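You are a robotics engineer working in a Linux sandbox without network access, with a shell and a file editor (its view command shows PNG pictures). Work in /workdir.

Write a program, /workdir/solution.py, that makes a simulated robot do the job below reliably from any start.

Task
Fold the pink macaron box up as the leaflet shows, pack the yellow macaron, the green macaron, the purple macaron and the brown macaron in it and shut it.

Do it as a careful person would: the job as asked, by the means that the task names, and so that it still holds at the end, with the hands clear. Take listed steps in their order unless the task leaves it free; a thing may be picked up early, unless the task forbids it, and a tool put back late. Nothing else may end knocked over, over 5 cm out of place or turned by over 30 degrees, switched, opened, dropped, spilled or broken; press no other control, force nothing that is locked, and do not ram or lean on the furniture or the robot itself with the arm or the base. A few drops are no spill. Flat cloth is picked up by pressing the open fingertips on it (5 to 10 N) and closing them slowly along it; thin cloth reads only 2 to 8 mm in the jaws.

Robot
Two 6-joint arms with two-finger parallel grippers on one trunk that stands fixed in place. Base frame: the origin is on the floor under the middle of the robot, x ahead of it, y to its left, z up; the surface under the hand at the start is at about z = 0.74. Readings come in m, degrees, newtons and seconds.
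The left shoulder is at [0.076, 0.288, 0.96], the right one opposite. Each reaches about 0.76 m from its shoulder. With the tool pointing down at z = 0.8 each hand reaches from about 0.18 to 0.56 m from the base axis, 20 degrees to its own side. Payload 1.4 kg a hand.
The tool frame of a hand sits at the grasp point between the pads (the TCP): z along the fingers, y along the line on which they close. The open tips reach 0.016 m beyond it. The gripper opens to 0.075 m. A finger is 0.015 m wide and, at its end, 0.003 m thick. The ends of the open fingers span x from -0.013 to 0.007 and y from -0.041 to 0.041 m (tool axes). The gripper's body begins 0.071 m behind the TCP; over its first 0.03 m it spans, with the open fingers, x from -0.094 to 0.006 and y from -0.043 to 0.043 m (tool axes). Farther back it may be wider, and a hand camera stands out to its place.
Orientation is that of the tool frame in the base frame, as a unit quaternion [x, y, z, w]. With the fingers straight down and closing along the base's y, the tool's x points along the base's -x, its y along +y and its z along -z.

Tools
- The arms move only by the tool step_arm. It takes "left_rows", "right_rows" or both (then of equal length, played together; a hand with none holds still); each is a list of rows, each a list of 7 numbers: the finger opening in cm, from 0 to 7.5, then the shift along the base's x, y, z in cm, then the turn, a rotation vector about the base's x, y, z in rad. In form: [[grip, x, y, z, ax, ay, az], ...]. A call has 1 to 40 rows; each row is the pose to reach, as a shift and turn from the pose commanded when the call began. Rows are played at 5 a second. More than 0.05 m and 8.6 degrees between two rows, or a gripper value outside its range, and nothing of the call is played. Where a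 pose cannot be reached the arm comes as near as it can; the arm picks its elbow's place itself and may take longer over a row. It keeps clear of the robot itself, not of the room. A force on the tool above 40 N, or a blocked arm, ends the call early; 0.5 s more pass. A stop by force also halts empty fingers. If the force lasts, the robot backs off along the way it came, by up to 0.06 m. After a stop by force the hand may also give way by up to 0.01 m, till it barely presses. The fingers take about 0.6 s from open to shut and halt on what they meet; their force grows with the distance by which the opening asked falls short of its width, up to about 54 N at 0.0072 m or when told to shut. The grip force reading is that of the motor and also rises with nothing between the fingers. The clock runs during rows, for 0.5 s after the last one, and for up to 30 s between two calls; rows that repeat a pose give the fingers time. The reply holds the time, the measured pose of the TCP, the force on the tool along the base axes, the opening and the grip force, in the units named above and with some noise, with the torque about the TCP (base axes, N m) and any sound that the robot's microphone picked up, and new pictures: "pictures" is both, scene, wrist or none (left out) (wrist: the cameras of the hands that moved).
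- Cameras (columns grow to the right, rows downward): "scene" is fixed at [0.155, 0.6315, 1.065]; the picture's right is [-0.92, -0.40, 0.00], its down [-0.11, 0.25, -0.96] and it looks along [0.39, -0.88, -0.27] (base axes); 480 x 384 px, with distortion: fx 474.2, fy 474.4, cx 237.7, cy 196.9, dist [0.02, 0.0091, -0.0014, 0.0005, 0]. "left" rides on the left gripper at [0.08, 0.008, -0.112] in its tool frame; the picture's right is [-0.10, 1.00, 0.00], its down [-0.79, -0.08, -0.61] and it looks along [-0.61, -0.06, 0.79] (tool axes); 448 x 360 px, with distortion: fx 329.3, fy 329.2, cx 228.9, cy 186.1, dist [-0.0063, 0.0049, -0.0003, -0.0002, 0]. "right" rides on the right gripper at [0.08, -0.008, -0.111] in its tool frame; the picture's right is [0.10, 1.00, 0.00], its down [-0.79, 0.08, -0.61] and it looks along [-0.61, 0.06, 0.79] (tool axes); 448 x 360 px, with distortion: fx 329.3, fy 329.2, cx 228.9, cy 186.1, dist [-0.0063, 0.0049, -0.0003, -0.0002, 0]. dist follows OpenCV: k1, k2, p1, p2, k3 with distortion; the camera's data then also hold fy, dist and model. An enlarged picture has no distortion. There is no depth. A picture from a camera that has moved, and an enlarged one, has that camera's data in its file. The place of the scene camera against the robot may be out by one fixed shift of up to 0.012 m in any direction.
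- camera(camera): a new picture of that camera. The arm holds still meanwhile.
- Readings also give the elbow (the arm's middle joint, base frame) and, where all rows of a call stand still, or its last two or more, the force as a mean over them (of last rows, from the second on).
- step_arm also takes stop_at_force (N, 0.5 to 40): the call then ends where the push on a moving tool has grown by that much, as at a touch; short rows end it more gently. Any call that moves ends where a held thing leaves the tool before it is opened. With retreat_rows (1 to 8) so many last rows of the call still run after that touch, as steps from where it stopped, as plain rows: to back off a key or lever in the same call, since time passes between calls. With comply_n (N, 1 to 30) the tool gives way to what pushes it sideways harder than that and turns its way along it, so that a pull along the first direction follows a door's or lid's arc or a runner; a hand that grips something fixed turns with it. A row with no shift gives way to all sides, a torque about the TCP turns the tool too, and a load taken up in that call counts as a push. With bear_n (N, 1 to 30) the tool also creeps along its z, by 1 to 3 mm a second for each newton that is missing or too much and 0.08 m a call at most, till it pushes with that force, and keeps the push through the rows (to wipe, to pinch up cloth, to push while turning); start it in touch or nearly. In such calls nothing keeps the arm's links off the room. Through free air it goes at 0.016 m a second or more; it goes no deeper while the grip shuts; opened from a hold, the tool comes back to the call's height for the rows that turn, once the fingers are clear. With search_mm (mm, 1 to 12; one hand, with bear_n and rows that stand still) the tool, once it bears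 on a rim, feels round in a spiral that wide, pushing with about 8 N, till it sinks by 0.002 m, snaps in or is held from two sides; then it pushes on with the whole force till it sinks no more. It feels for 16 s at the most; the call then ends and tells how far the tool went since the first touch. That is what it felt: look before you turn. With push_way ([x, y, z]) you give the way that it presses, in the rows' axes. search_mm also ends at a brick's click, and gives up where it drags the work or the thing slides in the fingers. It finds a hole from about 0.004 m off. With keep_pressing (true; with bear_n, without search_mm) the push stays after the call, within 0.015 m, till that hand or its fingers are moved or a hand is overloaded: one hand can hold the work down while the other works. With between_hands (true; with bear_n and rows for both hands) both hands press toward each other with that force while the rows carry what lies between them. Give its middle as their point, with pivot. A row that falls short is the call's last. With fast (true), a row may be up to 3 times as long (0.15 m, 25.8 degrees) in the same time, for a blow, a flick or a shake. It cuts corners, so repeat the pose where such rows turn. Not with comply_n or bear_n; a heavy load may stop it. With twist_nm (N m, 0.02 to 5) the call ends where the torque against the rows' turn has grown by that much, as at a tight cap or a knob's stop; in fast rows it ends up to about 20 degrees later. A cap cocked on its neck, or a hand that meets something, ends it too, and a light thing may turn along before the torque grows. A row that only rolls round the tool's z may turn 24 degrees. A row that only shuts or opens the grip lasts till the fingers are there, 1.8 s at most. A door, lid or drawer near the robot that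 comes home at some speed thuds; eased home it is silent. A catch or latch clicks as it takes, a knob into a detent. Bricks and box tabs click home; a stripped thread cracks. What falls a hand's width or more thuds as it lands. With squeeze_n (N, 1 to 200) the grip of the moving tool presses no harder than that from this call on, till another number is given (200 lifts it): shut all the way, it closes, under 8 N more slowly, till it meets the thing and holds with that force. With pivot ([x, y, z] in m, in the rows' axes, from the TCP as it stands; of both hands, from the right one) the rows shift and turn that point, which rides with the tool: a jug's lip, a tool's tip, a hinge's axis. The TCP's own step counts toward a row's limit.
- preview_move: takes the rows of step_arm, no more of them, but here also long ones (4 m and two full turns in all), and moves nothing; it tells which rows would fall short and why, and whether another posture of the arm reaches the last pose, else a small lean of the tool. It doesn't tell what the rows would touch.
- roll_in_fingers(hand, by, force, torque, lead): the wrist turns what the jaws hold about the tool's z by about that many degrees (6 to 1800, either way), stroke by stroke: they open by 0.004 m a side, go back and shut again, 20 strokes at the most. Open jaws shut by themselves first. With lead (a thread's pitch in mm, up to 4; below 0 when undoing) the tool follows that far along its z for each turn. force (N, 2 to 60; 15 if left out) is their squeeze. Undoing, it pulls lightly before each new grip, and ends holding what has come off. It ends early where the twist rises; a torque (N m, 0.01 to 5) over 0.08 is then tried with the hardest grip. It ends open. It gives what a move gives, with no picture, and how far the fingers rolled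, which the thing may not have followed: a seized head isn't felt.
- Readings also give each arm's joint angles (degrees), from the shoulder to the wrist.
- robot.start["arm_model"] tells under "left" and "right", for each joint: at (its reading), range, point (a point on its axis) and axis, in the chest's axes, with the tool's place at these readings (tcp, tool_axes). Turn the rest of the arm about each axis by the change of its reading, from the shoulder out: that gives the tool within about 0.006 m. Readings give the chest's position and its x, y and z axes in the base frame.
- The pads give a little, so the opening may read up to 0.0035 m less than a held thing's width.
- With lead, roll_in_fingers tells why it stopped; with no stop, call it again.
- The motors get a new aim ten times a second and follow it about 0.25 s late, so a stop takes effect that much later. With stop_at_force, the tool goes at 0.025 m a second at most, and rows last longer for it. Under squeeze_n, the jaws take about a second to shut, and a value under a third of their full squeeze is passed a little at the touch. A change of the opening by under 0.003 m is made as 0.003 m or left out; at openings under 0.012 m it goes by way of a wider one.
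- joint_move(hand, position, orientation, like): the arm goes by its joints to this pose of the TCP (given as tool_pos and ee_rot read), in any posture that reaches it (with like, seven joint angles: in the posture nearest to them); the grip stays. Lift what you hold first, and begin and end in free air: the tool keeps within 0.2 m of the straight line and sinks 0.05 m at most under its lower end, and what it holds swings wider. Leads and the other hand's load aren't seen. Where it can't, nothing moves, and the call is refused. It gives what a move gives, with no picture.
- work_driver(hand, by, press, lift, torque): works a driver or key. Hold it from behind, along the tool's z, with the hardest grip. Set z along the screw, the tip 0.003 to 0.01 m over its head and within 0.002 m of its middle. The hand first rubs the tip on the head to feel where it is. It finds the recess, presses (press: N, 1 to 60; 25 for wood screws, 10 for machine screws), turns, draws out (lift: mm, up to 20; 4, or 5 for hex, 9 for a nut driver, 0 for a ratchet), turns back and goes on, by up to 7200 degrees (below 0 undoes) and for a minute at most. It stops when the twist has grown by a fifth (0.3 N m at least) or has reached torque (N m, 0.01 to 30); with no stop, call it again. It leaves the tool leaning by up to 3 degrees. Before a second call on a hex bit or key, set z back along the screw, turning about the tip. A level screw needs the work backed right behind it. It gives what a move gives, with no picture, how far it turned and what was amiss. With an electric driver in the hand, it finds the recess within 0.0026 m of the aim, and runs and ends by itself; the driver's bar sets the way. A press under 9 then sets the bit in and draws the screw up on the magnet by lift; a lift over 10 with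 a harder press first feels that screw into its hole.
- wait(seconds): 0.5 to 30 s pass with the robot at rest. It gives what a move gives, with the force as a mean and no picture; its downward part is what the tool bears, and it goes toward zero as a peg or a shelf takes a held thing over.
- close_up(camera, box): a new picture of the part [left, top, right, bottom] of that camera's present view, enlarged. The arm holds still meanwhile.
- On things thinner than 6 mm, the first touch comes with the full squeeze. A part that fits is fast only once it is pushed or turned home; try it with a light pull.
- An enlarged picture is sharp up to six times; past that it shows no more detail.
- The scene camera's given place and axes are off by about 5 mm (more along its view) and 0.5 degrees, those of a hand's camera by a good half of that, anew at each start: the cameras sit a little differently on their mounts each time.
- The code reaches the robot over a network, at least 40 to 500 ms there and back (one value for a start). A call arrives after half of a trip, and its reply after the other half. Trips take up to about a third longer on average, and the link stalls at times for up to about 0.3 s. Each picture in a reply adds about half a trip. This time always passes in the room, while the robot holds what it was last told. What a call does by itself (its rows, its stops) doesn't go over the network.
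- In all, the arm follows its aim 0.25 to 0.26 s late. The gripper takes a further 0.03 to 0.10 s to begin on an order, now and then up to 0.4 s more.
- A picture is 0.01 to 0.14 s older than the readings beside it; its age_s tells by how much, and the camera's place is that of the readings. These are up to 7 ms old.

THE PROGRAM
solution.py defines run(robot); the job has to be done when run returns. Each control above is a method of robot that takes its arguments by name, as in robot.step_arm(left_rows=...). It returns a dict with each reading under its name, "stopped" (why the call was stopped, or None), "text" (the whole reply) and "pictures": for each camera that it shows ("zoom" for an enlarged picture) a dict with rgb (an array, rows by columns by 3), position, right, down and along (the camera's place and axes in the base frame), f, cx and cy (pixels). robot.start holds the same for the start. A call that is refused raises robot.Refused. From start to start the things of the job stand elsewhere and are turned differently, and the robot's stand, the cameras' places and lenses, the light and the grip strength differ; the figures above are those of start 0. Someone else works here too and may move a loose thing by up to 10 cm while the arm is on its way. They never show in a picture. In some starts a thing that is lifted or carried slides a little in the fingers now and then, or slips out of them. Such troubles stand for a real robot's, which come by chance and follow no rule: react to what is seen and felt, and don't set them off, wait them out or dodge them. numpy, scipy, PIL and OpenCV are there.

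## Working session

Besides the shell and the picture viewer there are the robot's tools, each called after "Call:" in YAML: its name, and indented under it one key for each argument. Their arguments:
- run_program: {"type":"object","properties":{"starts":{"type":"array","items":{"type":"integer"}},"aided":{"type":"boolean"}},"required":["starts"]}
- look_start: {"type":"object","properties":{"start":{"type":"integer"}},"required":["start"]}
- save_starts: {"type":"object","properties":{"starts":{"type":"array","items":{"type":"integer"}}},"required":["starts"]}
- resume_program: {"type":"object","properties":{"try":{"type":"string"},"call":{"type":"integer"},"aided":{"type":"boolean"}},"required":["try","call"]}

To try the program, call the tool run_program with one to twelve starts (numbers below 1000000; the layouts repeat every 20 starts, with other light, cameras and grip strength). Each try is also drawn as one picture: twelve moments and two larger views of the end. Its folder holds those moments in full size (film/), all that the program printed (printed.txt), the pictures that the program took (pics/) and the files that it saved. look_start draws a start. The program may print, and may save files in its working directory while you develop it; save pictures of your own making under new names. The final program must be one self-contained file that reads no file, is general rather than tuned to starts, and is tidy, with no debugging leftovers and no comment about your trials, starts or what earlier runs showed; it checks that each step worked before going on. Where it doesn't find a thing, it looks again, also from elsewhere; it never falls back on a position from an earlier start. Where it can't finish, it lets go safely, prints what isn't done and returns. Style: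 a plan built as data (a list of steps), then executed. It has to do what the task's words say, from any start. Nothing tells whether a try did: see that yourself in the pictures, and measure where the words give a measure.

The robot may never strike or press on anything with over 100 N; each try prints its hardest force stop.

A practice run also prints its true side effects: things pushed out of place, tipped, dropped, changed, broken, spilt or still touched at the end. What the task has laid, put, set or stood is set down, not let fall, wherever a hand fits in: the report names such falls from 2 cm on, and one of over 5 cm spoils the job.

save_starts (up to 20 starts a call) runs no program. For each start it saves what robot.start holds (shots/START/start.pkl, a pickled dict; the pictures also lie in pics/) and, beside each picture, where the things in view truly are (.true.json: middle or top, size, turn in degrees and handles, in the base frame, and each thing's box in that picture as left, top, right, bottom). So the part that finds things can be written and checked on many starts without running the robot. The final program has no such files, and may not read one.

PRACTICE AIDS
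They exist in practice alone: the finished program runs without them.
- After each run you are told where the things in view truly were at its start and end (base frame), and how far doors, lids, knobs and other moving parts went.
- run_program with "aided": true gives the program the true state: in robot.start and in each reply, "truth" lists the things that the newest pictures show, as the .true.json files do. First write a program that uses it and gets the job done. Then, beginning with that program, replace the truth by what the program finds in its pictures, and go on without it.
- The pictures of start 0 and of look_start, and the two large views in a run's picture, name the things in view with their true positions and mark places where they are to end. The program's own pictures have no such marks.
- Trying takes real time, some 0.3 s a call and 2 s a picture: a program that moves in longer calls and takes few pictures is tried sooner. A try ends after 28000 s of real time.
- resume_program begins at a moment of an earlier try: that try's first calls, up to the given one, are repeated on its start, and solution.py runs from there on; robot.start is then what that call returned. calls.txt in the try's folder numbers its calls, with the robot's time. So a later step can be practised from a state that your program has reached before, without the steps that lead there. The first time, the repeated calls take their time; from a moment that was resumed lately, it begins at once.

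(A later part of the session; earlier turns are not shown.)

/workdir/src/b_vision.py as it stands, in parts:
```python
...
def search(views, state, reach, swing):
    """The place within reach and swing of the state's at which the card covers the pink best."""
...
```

```bash
cd /workdir/t; cat > /tmp/ps.py <<'E'
import sys,re,glob
for f in sorted(glob.glob(f'/workdir/runs/{sys.argv[1]}*/log.txt')):
    print(f[14:26],end=''); last=''
    for l in open(f):
        if '==' in l: print('\n ',l.split()[3],end=': ')
        elif ' M ' in l: print('M',*l.split()[2:],end=';')
        elif ' bear ' in l or 'pinch_up' in l: last=re.search(r'felt \[.*?(-?\d+)\.\].* w([\d.]+) g(\d+)',l).groups()
        elif 'film' in l: print(' N%s w%s g%s'%last,*[w for w in l.split()[3:] if w[:3] in('far','nea','rid','inn')],end='|')
        elif 'OBS' in l: print(' OBS',*l.split()[5:-1],end=' ')
        elif '!' in l: print(l[:90].strip(),end=' ')
    print()
E
python3 /tmp/ps.py 081
```

```text
081_start42/
  survey: 
  far:  OBS x=334(324) y=18(16) yaw=3(1) M -2.3 44;M -1.3 -35;M -2.2 31;M -1.2 -31;M -1.9 41;M -0.9 -33;M -1.7 32; N-16 w63.8 g14 far=2| N-22 w63.8 g13 far=8| N-24 w63.5 g14 far=12| N-26 w62.9 g16 far=18| N-26 w62.3 g13 far=24| N-23 w60.0 g11 far=29| N-18 w52.8 g8 far=32| N-12 w43.2 g10| OBS x=323(313) y=18(16) yaw=5(4) far=10 
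  near:  OBS x=335(325) y=21(19) yaw=1(-1) M -2.3 -42;M -3.3 -44;M -4.3 -46;M -5.3 -40;M -6.3 -34;M -7.1 -31;M -7.9 -23;147    ! right hand out of reach, approached as far as the arm can: row 1 (row 1: the arm 
081_start43/
  survey: 
  far:  OBS x=331(334) y=23(23) yaw=-1(-1) M -2.3 26;M -1.4 -40;M -2.4 28;M -1.5 -44;M -2.5 33;M -1.5 -35;M -2.3 35; N-16 w57.9 g14 far=2| N-20 w57.9 g13 far=6| N-22 w57.6 g15 far=11| N-23 w57.3 g13 far=16| N-24 w56.3 g12 far=21| N-20 w53.4 g10 far=26| N-15 w46.4 g8 far=28| N-15 w43.5 g15 far=31| OBS x=325(329) y=23(22) yaw=0(0) far=10(10) 
  near:  OBS x=333(336) y=19(19) yaw=1(0) M -2.3 19;M -1.6 -5; N-16 w51.5 g11 nea=2 far=10| N-28 w48.3 g13 nea=7| N-27 w48.0 g15 nea=11| N-25 w47.7 g14 nea=15| N-24 w45.8 g15 nea=19| OBS x=339(343) y=18(18) yaw=-0(0) far=11 nea=4(5) 
  front: M -2.3 37;M -1.3 -24;M -1.8 7; N-15 w58.9 g12 rid=1 nea=5| N-26 w55.0 g15 inn=3 rid=4| N-25 w55.0 g13 inn=6 rid=6| N-27 w51.8 g13 inn=9 rid=8| N-21 w48.0 g14 inn=13| OBS x=336(341) y=11(10) yaw=0(0) fro=-4(-0) rid=19(1) 
081_start48/
  survey: 
  far:  OBS x=340(335) y=28(27) yaw=-6(-7) M -2.3 37;M -1.3 -29;M -2.0 24;M -1.1 -26;M -1.7 31;M -0.7 -36;M -1.6 24; N-17 w58.1 g12 far=2| N-25 w57.8 g14 far=6| N-25 w57.6 g14 far=12| N-26 w57.1 g14 far=17| N-22 w53.3 g10 far=21| N-20 w46.8 g8 far=24| N-17 w43.7 g15 far=28| OBS x=332(325) y=29(27) yaw=-4(-5) far=7(8) 
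  near: M -2.3 -37;M -3.2 -37;M -4.1 -41;M -5.1 -38;M -6.1 -39;M -7.0 -27;M -7.7 -19;123    ! right hand out of reach, approached as far as the arm can: row 1 (row 1: the arm 
```

```bash
cd /workdir; ls; ls src t; wc -l src/*; cat src/a_core.py
```

```text
dev
pics
runs
shots
solution.py
src
start0
t
src:
a_core.py
b_vision.py
c_calibration.py
d_job.py
e_tray.py
f_lid.py
g_pack.py
y_plan.py

t:
base.py
cal.py
col.py
collect.py
design.py
dry.py
dry_extra.py
harness.py
hold.py
hold2.py
ld2.py
lf
lg
lookdesign.py
mk.py
ob.py
sheet.py
xlim.py
  356 src/a_core.py
  313 src/b_vision.py
   86 src/c_calibration.py
  218 src/d_job.py
  219 src/e_tray.py
  199 src/f_lid.py
   92 src/g_pack.py
   61 src/y_plan.py
 1544 total
"""Folds the pink macaron box, packs the four macarons and shuts it.

Lengths are in mm and angles in degrees; joint angles alone are in radians.
The world frame is the robot's base frame, raised to the table's top.
The box frame (u, v, z) lies under the middle of the box's floor: u points away
from the robot, v toward the front wall. A frame is a pair (origin, axes).
"""
import re
from collections import namedtuple
from itertools import product

import cv2
import numpy as np
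from scipy.ndimage import map_coordinates
from scipy.optimize import least_squares
from scipy.spatial.transform import Rotation

X, Y, Z = np.eye(3)
ORIGIN = np.zeros(3)
WORLD = (ORIGIN, np.eye(3))
DOWN = np.diag([-1., 1., -1.])
TABLE = 740.


class Trouble(Exception):
    """A step did not go as it should."""


# ---------------------------------------------------------------- geometry

def vec(*values):
    return np.array(values, float)


def cos_sin(angle):
    return np.cos(np.radians(angle)), np.sin(np.radians(angle))


def unit(vector, least=1e-9):
    return vector / max(np.linalg.norm(vector), least)


def cross(a, b):
    return a[..., [1, 2, 0]] * b[..., [2, 0, 1]] - a[..., [2, 0, 1]] * b[..., [1, 2, 0]]


def exp_turn(radians):
    return cv2.Rodrigues(np.asarray(radians, float))[0]


def log_turn(axes):
    if np.trace(axes) < 2.9999:
        return cv2.Rodrigues(axes)[0].ravel()
    return (axes - axes.T)[[2, 0, 1], [1, 2, 0]] / 2


def turn(degrees):
    """The rotation by a rotation vector in degrees."""
    return exp_turn(np.radians(degrees))


def squared(axes):
    """The rotation nearest to a rounded matrix."""
    left, _, right = np.linalg.svd(np.array(axes, float))
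    return left @ right


def compose(*frames):
    origin, axes = WORLD
    for shift, rotation in frames:
        origin, axes = origin + axes @ shift, axes @ rotation
    return origin, axes


def inverse(frame):
    return -frame[1].T @ frame[0], frame[1].T


def about(point, rotation):
    return point - rotation @ point, rotation


def placed(x, y, yaw=0):
    return vec(x, y, 0), turn(yaw * Z)


def lean(yaw, to_u=0, to_v=0):
    """Tool axes: fingers down, turned by yaw, the wrist leaning toward +u and +v."""
    return turn([-to_v, to_u, 0]) @ turn(yaw * Z) @ DOWN


# ---------------------------------------------------------------- the arms

JOINTS = [0, 1, 3, 4, 5, 6]
LINK_MASSES = vec(0, 1.47, .98, .47, .4, .65)
USUAL_TORQUES = vec(0, 8, 4.7, 0, 0, 0)
SERVO_GIVE = 1 / vec(350, 350, 300, 25, 22, 12)
SERVO_LAG = np.radians([.08, .28, .16, .46, .43, .55])
JOINT_FRICTION = vec(.49, 0, .84, .2, .165, .115)
TORQUE_NOISE = vec(.4, .6, .6, .15, .13, .1)
FINGERTIP = vec(0, 0, 16)

# An arm's errors: joint offsets, sag per N m, shift and tilt of its base, shift and tilt of its camera.
OFFSET, SAG, BASE_SHIFT, BASE_TILT, CAMERA_SHIFT, CAMERA_TILT = (
    slice(0, 6), slice(6, 12), slice(12, 15), slice(15, 18), slice(18, 21), slice(21, 24))
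USUAL_ERRORS = np.r_[np.zeros(6), 0, .05, 0, .55, 1.35, 0, np.zeros(12)]
ERROR_SPREAD = np.r_[1.5, 1.5, 1.5, 4, 4, 4, 1e-3, .05, .05, .25, .4, 1e-3,
                     10, 10, 6, .8, .8, .5, 2.5, 2.5, 2.5, .35, .35, .35]


class Chain:
    """An arm's kinematics as its motors read them."""

    def __init__(self, model, chest):
        self.rest = np.radians(np.array(model['at'])[JOINTS])
        self.limits = np.radians(np.array(model['range'])[JOINTS] + (1, -1)).T
        self.points = (np.array(model['point'])[JOINTS] + chest) * 1000
        self.axes = np.array(model['axis'])[JOINTS]
        self.axes /= np.linalg.norm(self.axes, axis=1)[:, None]
        self.tool = (np.array(model['tcp']) + chest) * 1000, squared(np.array(model['tool_axes']).T)

    def forward(self, q):
        """The tool's place and axes, and a point and the direction of each joint's axis."""
        shift, rotation = WORLD
        points, axes = [], []
        for point, axis, angle in zip(self.points, self.axes, q - self.rest):
            points.append(rotation @ point + shift)
            axes.append(rotation @ axis)
            step = exp_turn(axis * angle)
            shift, rotation = shift + rotation @ (point - step @ point), rotation @ step
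        return rotation @ self.tool[0] + shift, rotation @ self.tool[1], np.array(points), np.array(axes)

    def solve(self, place, rotation, q, limits=(-np.inf, np.inf)):
        """The joint angles for a pose; where a joint is at its limit, the place counts more than the turn."""
        for _ in range(40):
            now, turned, points, axes = self.forward(q)
            miss = np.r_[place - now, 40 * log_turn(rotation @ turned.T)]
            jacobian = np.vstack([cross(axes, now - points).T, 40 * axes.T])
            for _ in range(2):
                step = np.linalg.solve(jacobian.T @ jacobian + .1 * np.eye(6), jacobian.T @ miss)
                jacobian = jacobian * ~np.where(step > 0, q >= limits[1], q <= limits[0])
            q = np.clip(q + step * min(1, .4 / max(abs(step).max(), 1e-9)), *limits)
            if abs(step).max() < 1e-3:
                break
        return q

    def gravity(self, q):
        """The torques of the arm's own weight about its joints."""
        _, rotation, p, axes = self.forward(q)
        centres = np.array([p[0], *(p[1:4] + p[2:5]) / 2, p[5], p[5] + 30 * rotation[:, 2]])
        masses = np.cumsum(LINK_MASSES[::-1])[::-1]
        levers = np.cumsum((LINK_MASSES[:, None] * centres)[::-1], 0)[::-1] - masses[:, None] * p
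        return (cross(levers, -9.81e-3 * Z) * axes).sum(1)


class Arm:
    """One arm: its errors, its readings and its last command.

    Poses are those of the point `tip` of the tool, in the frame `frame`.
    """

    def __init__(self, name, start):
        self.name = name
        self.side = 1 if name == 'left' else -1
        self.chain = Chain(start['arm_model'][name], np.array(start['chest position']))
        self.errors = USUAL_ERRORS.copy()
        self.frame, self.tip = WORLD, FINGERTIP
        self.read(start)
        self.mount = compose(inverse(self.chain.forward(self.q)[:2]), camera_frame(start['pictures'][name]))
        self.white = np.ones(3)
        self.grip = self.width
        self.settle(self.q)

    def read(self, reply):
        def reading(key):
            return np.array(reply[f'{self.name}_{key}'], float)
        self.q = self.chain.solve(reading('tool_pos') * 1000, Rotation.from_quat(reading('ee_rot')).as_matrix(),
                                  np.radians(reading('joint angles')[JOINTS]))
        self.force = reading('mean force' if f'{self.name}_mean force' in reply else 'force')
        self.moment = reading('moment')
        self.width = float(reading('grip_width')) * 1000

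    def settle(self, q):
        """Notes that the arm is now commanded to stay at q."""
        self.aim = self.sent = q
        self.way, self.push = np.zeros(6), ORIGIN

    def bend(self, errors, torques):
        return np.radians(errors[OFFSET] + errors[SAG] * (torques - USUAL_TORQUES))

    def base(self, errors):
        """The frame of the readings, in the world."""
        return compose((errors[BASE_SHIFT] - TABLE * Z, np.eye(3)),
                       about(self.chain.points[0], turn(errors[BASE_TILT])))

    def tool(self, q, errors=None, torques=None):
        """Where the tool truly is in the world."""
        errors = self.errors if errors is None else errors
        torques = self.chain.gravity(q) if torques is None else torques
        return compose(self.base(errors), self.chain.forward(q + self.bend(errors, torques))[:2])

    def lens(self, errors):
        """Where the camera truly is in the tool's frame."""
        return compose(self.mount, (errors[CAMERA_SHIFT], turn(errors[CAMERA_TILT])))

    def pose(self, q):
        place, axes = compose(inverse(self.frame), self.tool(q))
        return place + axes @ self.tip, axes

    def at(self):
        return self.pose(self.q)[0]

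    def aimed(self):
        return self.pose(self.aim)[0]

    def solve(self, place, axes, q):
        """The readings at which the tip truly has this pose."""
        goal = compose(inverse(self.base(self.errors)), self.frame, (place - axes @ self.tip, axes))
        bend = self.bend(self.errors, self.chain.gravity(q))
        true = self.chain.solve(*goal, q + bend, self.chain.limits + bend)
        return true - self.bend(self.errors, self.chain.gravity(true - bend))

    def levers(self, q):
        """Joint torques per newton at the tip."""
        place, rotation, points, axes = self.chain.forward(q)
        return cross(axes, place + rotation @ self.tip - points) @ self.base(self.errors)[1].T @ self.frame[1] / 1000

    def give(self, q, push):
        """How far the joints yield when the tip pushes with this force."""
        return (SERVO_GIVE + abs(np.radians(self.errors[SAG]))) * (self.levers(q) @ push)

    def torques(self):
        place, _, points, axes = self.chain.forward(self.q)
        return -(cross(axes, place - points) @ self.force / 1000 + axes @ self.moment)

    def felt(self):
        """The force with which the tip pushes, and where the tip then is."""
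        levers = self.levers(self.q)
        push = np.linalg.lstsq(levers / TORQUE_NOISE[:, None],
                               (self.torques() - JOINT_FRICTION * self.way) / TORQUE_NOISE, rcond=None)[0]
        return push, self.pose(self.q - abs(np.radians(self.errors[SAG])) * (levers @ push))[0]

    def route(self, stops, step, angle):
        """Joint commands along stops (place, axes, opening, push); what a stop leaves out stays, but for the push."""
        rows = []
        q, way, grip, push = self.aim, self.way, self.grip, self.push
        place, axes = self.pose(q)
        for stop in stops:
            to_place, to_axes, to_grip, to_push = (
                old if new is None else np.array(new, float)
                for old, new in zip((place, axes, grip, ORIGIN), (*stop, None, None, None)))
            swing = log_turn(to_axes @ axes.T)
            count = max(1, int(np.ceil(max(np.linalg.norm(to_place - place) / step,
                                           np.degrees(np.linalg.norm(swing)) / angle,
                                           np.linalg.norm(to_push - push) / 4) - .01)))
            for k in np.arange(1, count + 1) / count:
                last, q = q, self.solve(place + (to_place - place) * k, exp_turn(swing * k) @ axes, q)
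                way = np.clip(way + (q - last) / np.radians(.04), -1, 1)
                force = push + (to_push - push) * k
                rows.append(dict(aim=q, way=way, push=force, grip=float(grip + (to_grip - grip) * k),
                                 sent=np.clip(q + SERVO_LAG * way + self.give(q, force), *self.chain.limits)))
            place, axes, grip, push = to_place, to_axes, to_grip, to_push
        return rows

    def row_count(self, first, second):
        """Into how many rows the way between two commands has to be cut."""
        (a, a_axes), (b, b_axes) = self.chain.forward(first)[:2], self.chain.forward(second)[:2]
        swing = np.degrees(np.linalg.norm(log_turn(b_axes @ a_axes.T)))
        return int(np.ceil(max(np.linalg.norm(b - a) / 46, swing / 8.2, 1)))

    def encode(self, rows):
        """Rows as step_arm takes them."""
        place, axes = self.chain.forward(self.sent)[:2]
        poses = [self.chain.forward(row['sent'])[:2] for row in rows]
        return [[float(np.clip(row['grip'], 0, 75)) / 10, *((p - place) / 10).tolist(), *log_turn(r @ axes.T).tolist()]
                for row, (p, r) in zip(rows, poses)]


class Hands:
    """Moves the two arms and takes their pictures."""

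    def __init__(self, robot):
        self.robot = robot
        self.left, self.right = self.arms = Arm('left', robot.start), Arm('right', robot.start)
        self.heard = ''

    def other(self, arm):
        return self.right if arm is self.left else self.left

    def call(self, control, **arguments):
        reply = getattr(self.robot, control)(**arguments)
        if 'left_tool_pos' in reply:
            for arm in self.arms:
                arm.read(reply)
        self.heard += ''.join(re.findall(r'heard:.*', reply['text']))
        return reply

    def move(self, arm, *stops, **options):
        self.move_both({arm: stops}, **options)

    def move_both(self, stops, step=25, angle=7, hold=1, **options):
        """Leads each arm along its stops, with at most `step` and `angle` to a row."""
        routes = {arm: arm.route(its_stops, step, angle) for arm, its_stops in stops.items()}
        length = max(map(len, routes.values())) + hold
        rows = {arm: [] for arm in routes}
        for i in range(length):
            ends = {arm: (rows[arm][-1]['sent'] if i else arm.sent, route[min(i, len(route) - 1)])
                    for arm, route in routes.items()}
            count = max(arm.row_count(first, row['sent']) for arm, (first, row) in ends.items())
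            for arm, (first, row) in ends.items():
                rows[arm] += blend(first, row, count)
        self.play(rows, options)

    def play(self, rows, options):
        restarts = 0
        while any(rows.values()):
            reply = self.call('step_arm', **{f'{arm.name}_rows': arm.encode(rows[arm][:40]) for arm in rows}, **options)
            if reply['stopped']:
                for arm in self.arms:
                    arm.settle(arm.q)
                restarts += 1
                if 'left the tool' not in reply['text'] or restarts > 3:
                    raise Trouble(f"the move was stopped: {reply['stopped']}")
                done = int(re.search(r'stopped in row (\d+)', reply['text']).group(1)) - 1
                rows = {arm: blend(arm.q, rows[arm][done], 4) + rows[arm][done + 1:] for arm in rows}
                continue
            for arm in rows:
                vars(arm).update(rows[arm][:40][-1])
            if 'short' in reply['text']:
                for arm in rows:
                    arm.settle(arm.q)
                raise Trouble('a pose was out of reach')
            rows = {arm: rows[arm][40:] for arm in rows}

    def swing(self, arm, place, axes):
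        """Moves an arm by its joints through free air; this also makes its command exactly known."""
        q = arm.solve(np.array(place, float), axes, arm.q)
        place, axes = arm.chain.forward(q)[:2]
        self.call('joint_move', hand=arm.name, position=(place / 1000).tolist(),
                  orientation=Rotation.from_matrix(axes).as_quat().tolist(),
                  like=np.insert(np.degrees(q), 2, 0).tolist())
        arm.settle(q)

    def picture(self, arm):
        return dict(self.call('camera', camera=arm.name)['pictures'][arm.name], q=arm.q)

    def look(self, arm):
        return View(arm, self.picture(arm))


def blend(first, row, count):
    return [dict(row, sent=first + (row['sent'] - first) * k / count) for k in range(1, count + 1)]


def camera_frame(picture):
    return np.array(picture['position']) * 1000, squared(np.c_[picture['right'], picture['down'], picture['along']])
```

```bash
cd /workdir; cat src/d_job.py src/e_tray.py
```

```text
# ---------------------------------------------------------------- what the robot knows

# Poses for the left hand (x, y, z, yaw, lean to x, lean to y); the right hand's are their mirror images.
HOME, AWAY = (300, 240, 180, 0, 0, 0), (310, 330, 220, 0, -10, 10)
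SURVEY = [(280, 160, 160, 0, 0, 30), (290, 180, 100, 0, 10, 50), (300, 40, 140, 30, 20, 55), (265, 140, 90, -30, 0, 10),
          (310, 100, 90, -60, 20, 10), (330, 120, 70, -60, 0, 50), (275, 100, 70, -90, 10, 50),
          (340, 170, 140, -90, 20, 30), (380, 180, 80, -120, -20, 20), (340, 170, 150, -120, 0, -20)]
ALONG, ACROSS, ASIDE = (0, 120, 130, -90, 0, 10), (-20, 115, 125, 0, 5, 12), (0, 210, 150, 0, 0, 12)
PINNING = dict(left=(-8, 24, 0, -24, -8, 41), right=(-18, 20, 0, 0, -4, 29))
# For each kind of work: the least x of the box that keeps the hands off the robot, and its least distance from the plate.
ROOM = dict(far=(304, 135), near=(340, 77), ears=(322, 116), front=(308, 85))
SIDES = {'far': 1, 'near': -1}
MACARONS = list(MACARON_HUES)


def mirrored(arm, pose):
    u, v, z, yaw, to_u, to_v = pose
    return vec(u, arm.side * v, z), lean(arm.side * yaw, to_u, arm.side * to_v)


class Job:
    """The hands, the box as last seen, the macarons' places and the hand that pins the card."""

    def __init__(self, robot):
        self.hands = Hands(robot)
        self.left, self.right = self.arms = self.hands.arms
        self.move, self.move_both = self.hands.move, self.hands.move_both
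        self.box, self.macarons, self.packed, self.plate = {}, {}, {}, None
        self.holder, self.carrying = None, False

    def use(self, frame):
        for arm in self.arms:
            arm.frame = frame

    def believe(self, **changes):
        """Notes a change of the box, and takes its place on the table as the hands' frame."""
        self.box.update(changes)
        self.use(placed(self.box['x'], self.box['y'], self.box['yaw']))

    def angle(self, *creases):
        return sum(self.box.get(name, 0) for name in creases)

    def rise(self, arm, height=95):
        """Takes the push off a hand and lifts it straight up."""
        arm.tip = FINGERTIP
        place = arm.aimed()
        self.move(arm, (place,), (place + 3 * Z,), (vec(*place[:2], max(place[2] + 3, height)),), step=15)

    def park(self, arm, pose=ALONG):
        """Brings the open hand to a pose; the right hand goes over the lid where that stands up."""
        place, axes = mirrored(arm, pose)
        height = 215 if arm is self.right and 20 < self.angle('back') < 80 else 95
        self.rise(arm, height)
        self.move(arm, (vec(*place[:2], max(place[2], height)), axes, 75), (place,), step=40, angle=8)
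        if self.holder is arm:
            self.holder = None

    def park_away(self, arm, pose=AWAY):
        """Parks a hand at a pose that is given in the world."""
        self.use(WORLD)
        self.park(arm, pose)
        self.believe()

    def observe(self, arms, *scans):
        """Looks at the box. Each scan lists choices for creases that may stand far from where they are believed to."""
        views = [self.hands.look(arm) for arm in arms]
        for reach in (0, 20, 120):
            state = search(views, self.box, reach, reach / 3) if reach else self.box
            for _ in range(2):
                for choices in scans:
                    state = scan(views, state, choices)
                spreads = {**dict.fromkeys(state, 5), **dict(x=6, y=6, yaw=3, z=1, roll=.4, pitch=.4)}
                fit = Fit(views, state, spreads, (10, 6, 4, 3))
                state = {key: value for key, value in fit.state.items() if key not in ('z', 'roll', 'pitch')}
            if fit.count > 40 and fit.share > .6:
                self.believe(**state)
                return views
        raise Trouble('the box was not seen')

    def inspect(self, arm, pose, *scans):
        self.park(arm, pose)
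        self.observe([arm], *scans)

    def steer(self, arm, place):
        """Leads the tip to a place in free air, and makes up for how far friction leaves it short."""
        self.move(arm, (place,), step=6, hold=2)
        for _ in range(2):
            miss = place - arm.at()
            if np.linalg.norm(miss) < 2:
                break
            self.move(arm, (arm.aimed() + np.clip(.7 * miss, -4, 4),), hold=2)

    def touch(self, arm, place):
        """Lowers the tip from this place till it bears on something; gives that height."""
        self.move(arm, (place + 2 * Z,), step=6)
        self.move(arm, (place,), step=1)
        for _ in range(12):
            place = place - 1.2 * Z
            self.move(arm, (place,), step=1, hold=2)
            if arm.torques()[1] > 1.6:
                return arm.at()[2]
        raise Trouble('nothing was felt under the finger')

    def track(self, arm, stops):
        """Leads the tip through stops one by one, making up for how far the load has bent the arm."""
        extra = ORIGIN
        for place, *rest in stops:
            self.move(arm, (place + extra, *rest), step=3)
            push, reached = arm.felt()
            if np.linalg.norm(push) < 18:
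                extra = np.clip(extra + .8 * (place - reached), -vec(30, 30, 10), vec(30, 30, 10))


# ---------------------------------------------------------------- getting ready

def survey(job):
    """Learns the arms' errors from views of the flat blank, and finds the blank and the macarons."""
    job.use(WORLD)
    for arm in job.arms:
        job.hands.swing(arm, *mirrored(arm, HOME))
    views, sightings = [], []
    for arm in job.arms:
        pictures = []
        for pose in SURVEY:
            job.move(arm, (*mirrored(arm, pose), 75), step=45, angle=8, hold=2)
            pictures.append(job.hands.picture(arm))
        job.move(arm, mirrored(arm, HOME), step=45, angle=8)
        arm.white = white_of(pictures[:5])
        views += [View(arm, picture) for picture in pictures]
        agreeing, state = calibrate(views[-len(SURVEY):])
        if len(agreeing) < len(SURVEY) - 2:
            raise Trouble('the views of the blank do not agree')
        sightings += agreeing
    state, _ = adjust(sightings, state)
    if max(abs(arm.errors[BASE_SHIFT]).max() for arm in job.arms) > 22:
        raise Trouble('the two hands saw the blank in different places')
    drift = np.mean([view.camera_with(view.arm.errors)[0] - camera_frame(view.picture)[0] for view in views], 0) * (1, 1, 0)
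    state.update(x=state['x'] - drift[0], y=state['y'] - drift[1])
    for arm in job.arms:
        arm.errors[BASE_SHIFT] -= drift
    for view in views:
        view.renew()
    job.macarons = row_of_macarons(views)
    if len(job.macarons) < 2:
        raise Trouble('the macarons were not seen')
    job.plate = min(place[0] for place in job.macarons.values()) - 35
    job.believe(**state)


def row_of_macarons(views):
    """Each macaron's place, as most views have it; things of its colour far from the others do not count."""
    found = {colour: [entry for view in views for entry in find_macarons(view, colour)] for colour in MACARONS}
    every = [place for entries in found.values() for _, place in entries]
    places = {}
    for colour, entries in found.items():
        near = [(score, place) for score, place in entries
                if (abs(place - np.median(every, 0))[:2] < (110, 240)).all()]
        groups = [[(score, place) for score, place in near if np.linalg.norm(place - centre) < 12] for _, centre in near]
        if groups:
            best = max(groups, key=lambda group: sum(score for score, _ in group))
            places[colour] = np.median([place for _, place in best], 0)
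    return places


def drag(job, x, y):
    """Slides the card to this place, square to the robot, under a finger of each hand."""
    spots = {job.left: (vec(0, 35, 3), lean(-90, 0, 15)), job.right: (vec(20, -195, 3), lean(90, 0, -15))}
    for arm in job.arms:
        job.park(arm)
    job.move_both({arm: [(spot + 90 * Z, axes, 0), (spot + 15 * Z,)] for arm, (spot, axes) in spots.items()})
    for arm, (spot, _) in spots.items():
        spot[2] = job.touch(arm, spot + 2.5 * Z)
    job.move_both({arm: [(spot, None, None, -5 * Z)] for arm, (spot, _) in spots.items()})
    for arm, (spot, _) in spots.items():
        spot[:2] = arm.felt()[1][:2]
    first, last = vec(job.box['x'], job.box['y'], job.box['yaw']), vec(x, y, 0)
    job.use(WORLD)
    paths = {arm: [compose(placed(*first + (last - first) * k), spot) for k in np.linspace(0, 1, 20)] for arm, spot in spots.items()}
    pushes = {arm: 2.8 * unit(path[-1][0] - path[0][0], 10) - 5 * Z for arm, path in paths.items()}
    job.move_both({arm: [(*pose, None, pushes[arm]) for pose in path[1:]] for arm, path in paths.items()}, hold=3)
    for _ in range(4):
        misses = {arm: (path[-1][0] - arm.felt()[1]) * (1, 1, 0) for arm, path in paths.items()}
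        if max(map(np.linalg.norm, misses.values())) < 3:
            break
        job.move_both({arm: [(arm.aimed() + miss + np.clip(-5 - arm.felt()[0][2], -2, 8) / 8 * Z, None, None, pushes[arm])]
                       for arm, miss in misses.items()}, step=4, hold=2)
    job.move_both({arm: [(vec(*arm.felt()[1][:2], spot[2]),)] for arm, (spot, _) in spots.items()})
    job.believe(x=x, y=y, yaw=0)
    for arm in job.arms:
        job.park(arm)
    job.observe(job.arms)


def pin(job, holder):
    """Presses the box's floor on the table with one hand."""
    worker = job.hands.other(holder)
    job.park(worker)
    job.park(holder)
    spot, axes = mirrored(holder, PINNING[holder.name])
    job.move(holder, (spot + 90 * Z, axes, 0), (spot + 25 * Z,))
    job.holder = holder
    job.move(holder, (spot + job.touch(holder, spot + 5.5 * Z) * Z, None, None, -26 * Z))
    job.observe([worker])


def station(job, worker, work):
    """Brings the box to where there is room for this work, and pins it with the other hand."""
    low, gap = ROOM[work]
    high = min(job.plate - gap, 374)
    low = min(low, high - 9)
    for _ in range(4):
        if low <= job.box['x'] <= high and abs(job.box['y'] - 20) < 25 and abs(job.box['yaw']) < 7:
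            break
        drag(job, max(min(355, high - 7), (low + high) / 2 - 8 * (high - low > 30)), 20)
    if job.holder is not job.hands.other(worker):
        pin(job, job.hands.other(worker))


# ---------------------------------------------------------------- the sides and their ears

class Crease:
    """A crease on the table, seen in the plane of the finger that folds it."""

    def __init__(self, u, v, outward):
        self.centre, self.outward = vec(u, v, 0), vec(*outward, 0)

    def point(self, out, up):
        return self.centre + out * self.outward + up * Z

    def push(self, inward, up):
        return up * Z - inward * self.outward

    def behind(self, angle, radius, force=0):
        """A stop on the outer face of the flap when it stands at this angle."""
        c, s = cos_sin(angle)
        return self.point(radius * c + 1.5 * s, 1.5 + radius * s - 1.5 * c), None, None, self.push(force * s, force * c)


def reach_table(job, arm, crease, width, axes):
    """Sets the tip down just outside a flap's edge, and takes the height felt there as the crease's."""
    job.move(arm, (crease.point(width + 7, 85), axes, 75), (crease.point(width + 7, 25),))
    crease.centre[2] = job.touch(arm, crease.point(width + 5, 3.5))


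def pry(job, arm, crease, width, angle):
    """Lifts a flat flap by the friction of the pad on its edge, so far that a gap stays under it."""
    height = 2
    for out, force in ((5, 0), (2, 0), (-1, 0), (-1, 1.5), (-1, 3)):
        for _ in range(3):
            job.move(arm, (crease.point(width + out, height), None, None, crease.push(force, 0)), step=1.5)
            miss = arm.at()[2] - crease.centre[2] - 2
            height -= .6 * miss
            if abs(miss) < .7:
                break
    job.move(arm, (crease.point(width - 1, height - 3), None, None, crease.push(3, 0)), step=1, hold=2)

    def arc(z, force=16):
        s = z / width
        c = np.sqrt(1 - s * s)
        return crease.point((width - 1) * c, z), None, None, crease.push(force * c, np.interp(z, [0, 14], [-3, 4]) - force * s)

    top, pinned = width * cos_sin(angle)[1], job.holder.aimed()
    job.move_both({arm: [arc(0)], job.holder: [(pinned, None, None, crease.push(-7.2, -29))]}, hold=2)
    job.move(arm, *map(arc, np.r_[np.arange(.4, 6, .4), np.arange(6, top, 1.2)]), step=3)
    job.move_both({arm: [arc(top, 0), (crease.point(width + 13, width / 2),), (crease.point(width + 9, 4),)],
                   job.holder: [(pinned, None, None, -29 * Z)]}, step=6)


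def fold_side(job, side):
    """Gets under a side and folds it well past upright, since it springs back."""
    arm, s = job.right, SIDES[side]
    station(job, arm, side)
    crease = Crease(71.5 * s, 32 * arm.side, (s, 0))
    arm.tip = vec(7, 37.5 * s * arm.side, 16)
    reach_table(job, arm, crease, 48, lean(-90 * arm.side, 7 * s, 30 * arm.side))
    if job.angle(side) < 7:
        pry(job, arm, crease, 48, 34)
    job.move(arm, (crease.point(52, 2.5),), step=6)
    job.move(arm, (crease.point(45.5, 2.5), None, None, crease.push(4.8, 0)), step=2)
    stops = []
    for angle, depth, force in ((15, 6, 7.2), (22, 7, 8), (30, 8, 8), (42, 10, 8), (58, 12, 6.4)):
        stops.append((crease.behind(angle, 48)[0] - depth * crease.push(-.12, 1), None, None,
                      crease.push(force, .3 * force * cos_sin(angle)[0])))
    job.move(arm, *stops, step=3)
    angles = (75, 95, 115, 132, 144, 153, 160, 162)
    job.track(arm, [crease.behind(angle, 38, np.interp(angle, [130, 150], [5, 8])) for angle in angles])
    job.move(arm, *(crease.behind(angle, 40) for angle in angles[:0:-1]), (crease.point(12, 80),), step=8)
    job.believe(**{side: 90})
    job.inspect(arm, ALONG, [{side: angle, f'{side} front ear': ears, f'{side} back ear': ears}
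                             for angle in range(0, 101, 5) for ears in ((0, -10, -20, -30, -40) if angle > 70 else (0,))])


def fold_ear(job, side, end):
    """Sweeps an ear round with one pad, then pinches it flat against its side."""
    arm, s, name = job.left if end == 'front' else job.right, SIDES[side], f'{side} {end} ear'
    t = arm.side
    station(job, arm, 'ears')

    def sweep(angle, z=None, force=2):
        cos, sin = cos_sin(angle)
        along, outside = vec(-s * sin, t * cos, 0), vec(s * cos, t * sin, 0)
        opening = np.interp(angle, [-30, 30], [60, 30])
        axes = turn(s * t * np.interp(angle, [-10, 30], [0, 38]) * Z) @ lean(-90 * t, 8 * s, 28 * t)
        pad = vec(71.5 * s, 73 * t, z or np.interp(angle, [40, 70], [12, 30])) + 50 * along + 2 * outside
        return pad - s * t * opening / 2 * axes[:, 1], axes, opening, -force * outside

    def jaws(inner, outer, v, z=33, force=0):
        return vec(s * (inner + outer) / 2, t * v, z), lean(-90 * t, 0, 28 * t), outer - inner, -t * force * Y

    job.rise(arm)
    job.move(arm, sweep(-55, 90, 0), sweep(-55, force=0))
    job.move(arm, *map(sweep, range(-45, 76, 15)), step=5)
    job.move(arm, sweep(45, 32, 0), sweep(30, 70, 0), jaws(62, 92, 125, 70), jaws(62, 92, 125), step=12)
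    job.move(arm, jaws(48, 88, 112, force=1), jaws(35, 86, 95, force=2), jaws(33, 86, 78, force=2), step=5)
    job.move(arm, jaws(33, 83, 64, force=2), jaws(37, 77, 53, force=2), jaws(47, 72, 46, force=1), step=4)
    job.move(arm, jaws(61, 72, 46), hold=3)
    job.move(arm, jaws(12, 72, 46), jaws(12, 72, 52, 75), step=8)
    job.believe(**{name: 85})
    job.inspect(arm, ALONG, grid({name: (-40, 110)}))


def square_side(job, side):
    """Pushes a side that leans out back to upright."""
    arm, s = job.left, SIDES[side]
    if job.angle(side) > 87:
        return
    station(job, arm, 'ears')
    job.rise(arm)
    arm.tip = vec(0, 30 * s, 16)
    job.move(arm, (vec(92 * s, 40, 100), lean(-90, 0, 28), 60), (vec(92 * s, 40, 36),), (vec(80 * s, 40, 36),),
             (vec(72 * s, 40, 36), None, None, -3 * s * X), step=10, hold=3)
    job.move(arm, (vec(80 * s, 40, 36),), (vec(92 * s, 40, 36),), step=6)
    job.believe(**{side: 89})
    job.inspect(arm, ALONG, grid({side: (75, 95)}))


# ---------------------------------------------------------------- the double front wall

FRONT = ('front', 'ridge', 'inner')
FRONT_CHOICES = grid(dict(front=(15, 65), ridge=(55, 65), inner=(10, 70)), 10) + [dict(front=90, ridge=r, inner=180 - r) for r in (76, 84, 92)]


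def raise_front(job):
    """Gets under the end of the front strip and stands the strip up."""
    arm = job.left
    station(job, arm, 'front')
    crease = Crease(0, 127, (0, 1))
    arm.tip = vec(7, 37.5, 16)
    reach_table(job, arm, crease, 49, lean(0, -10, 7))
    if job.angle(*FRONT) < 8:
        pry(job, arm, crease, 49, 52)

    def under(angle, radius, depth, force):
        c, s = cos_sin(angle)
        return crease.point(radius * c - 50.5, radius * s - depth), None, None, crease.push(force, .3 * force * c)

    job.move(arm, (crease.point(53, 2.5),), step=6)
    job.move(arm, (crease.point(46, 2.5), None, None, crease.push(3, 0)), step=2)
    job.move(arm, under(12, 98, 7, 4), under(25, 96, 10, 4), under(45, 94, 13, 4), under(65, 93, 14, 3.5),
             under(80, 93, 14, 3), under(90, 93, 14, 3), step=3)
    job.move(arm, under(75, 93, 14, 0), under(60, 93, 14, 0), (vec(0, 150, 90),), (vec(0, 150, 110),), step=10)
    job.believe(front=25, ridge=30, inner=0)
    job.inspect(arm, ACROSS, grid(dict(front=(0, 56), ridge=(0, 64)), 8))


def tips(inner, outer, push=(0, 0), u=0):
    """A stop with the left hand's fingertips at these places (v, z) on both sides of the front strip."""
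    across = vec(*outer) - inner
    return (vec(u, *(across / 2 + inner)), lean(0, 0, -np.degrees(np.arctan2(across[1], across[0]))),
            np.linalg.norm(across), vec(0, *push))


def lift_wall(job):
    """Brings the front strip between the fingers, and the outer one behind the wall."""
    station(job, job.left, 'front')
    job.rise(job.left, 105)
    job.move(job.left, tips((150, 125), (190, 85)))
    job.move(job.left, tips((125, 88), (160, 30)), tips((105, 80), (125, 14)), tips((85, 88), (112, 25), (-1, 2)), step=7)


def crease_ridge(job):
    """Takes the strip just above the wall's top and bends it there, which makes the wall's top fold first later on."""
    arm = job.left

    def bent(wall, strip, force=0, opening=0, reach=3):
        (c, s), (cos, sin) = cos_sin(wall), cos_sin(strip)
        return vec(-4, 76.5 + 48.1 * c + reach * cos, 1.5 + 48.1 * s + reach * sin), lean(0, 0, 90 - strip), opening, force * vec(0, s, -c)

    lift_wall(job)
    job.move(arm, tips((50, 72), (96, 36), (-3, 1)), tips((28, 44), (79, 42), (-4, 0), -4), step=7)
    job.move(arm, tips((60, 45), (78, 45), (-4, 0), -4), tips((66, 52), (78, 52), (-4, 2), -4), step=5)
    job.move(arm, bent(90, 90, -3, reach=2.5), hold=3)
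    job.move(arm, *(bent(*stop) for stop in ((80, 92, 1), (70, 94, 2), (60, 96, 4), (45, 100, 5), (30, 104, 6),
                                             (15, 108, 7), (2, 112, 9), (0, 118, 12))), step=5, hold=3)
    job.move(arm, bent(10, 100), bent(30, 100), bent(50, 115), bent(28, 95), bent(28, 95, 0, 25), bent(28, 95, 0, 25, 65), step=6)
    job.believe(front=26, ridge=55)
    job.inspect(arm, ACROSS, grid(dict(front=(0, 56), ridge=(8, 72)), 8))


def roll_front(job):
    """Rolls the inner wall over between the fingers, pinches the double wall and presses its tabs into their slots."""
    arm = job.left
    if job.angle(*FRONT) < 240:
        job.hands.heard = ''
        lift_wall(job)
        job.move(arm, tips((65, 88), (96, 36), (-3, 1)), step=7)
        job.move(arm, tips((50, 78), (80, 41), (-4, 0)), tips((45, 60), (80, 41), (-2.5, -2)), tips((44, 42), (80, 40), (-1, -4)),
                 tips((48, 28), (79, 28), (-1, -4)), tips((53, 16), (79, 16), (-1, -2)), step=4, angle=5)
    else:
        station(job, arm, 'front')
        job.rise(arm)
        job.move(arm, tips((50, 85), (90, 85)), tips((50, 18), (90, 18)), step=15)
    job.move(arm, (vec(0, 72, 17), None, 0, 4 * Z), hold=6, squeeze_n=200)
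    job.move(arm, (vec(0, 73, 17), None, 0, -4 * Z), hold=3, squeeze_n=12)
    for squeeze, z in ((12, 16), (11, 15), (9, 14), (8, 13), (7, 12), (6, 10)):
        job.move(arm, (vec(0, 73, z), None, 0, -12 * Z), step=1, hold=3, squeeze_n=squeeze)
        if 'click' in job.hands.heard:
            break
    job.move(arm, (vec(0, 73, z), None, 14, -3 * Z), (vec(0, 73, 17), None, 28), (vec(0, 73, 75),), step=8, squeeze_n=200)
    job.believe(front=90, ridge=82, inner=98)
    job.inspect(arm, ACROSS, FRONT_CHOICES)


def seat_front(job):
    """Presses the top of the double wall flat, which sinks the tabs fully."""
    arm = job.left
    job.park(job.right, ASIDE)
    job.inspect(arm, ALONG)
    arm.tip = vec(-2, 0, 16)
    job.move(arm, (vec(0, 68, 90), lean(-90, 0, -17), 0), (vec(0, 67, 58),))
    job.move(arm, *((vec(0, 67, z), None, None, force * vec(0, -.22, -1)) for z, force in ((54, 3), (54, 12), (53, 20), (52, 25))),
             step=1, hold=2)
    job.move(arm, (vec(0, 69, 52),), (vec(0, 69, 75),), step=8)
    job.believe(front=90, ridge=92, inner=88)
    job.inspect(arm, ACROSS, FRONT_CHOICES)
```

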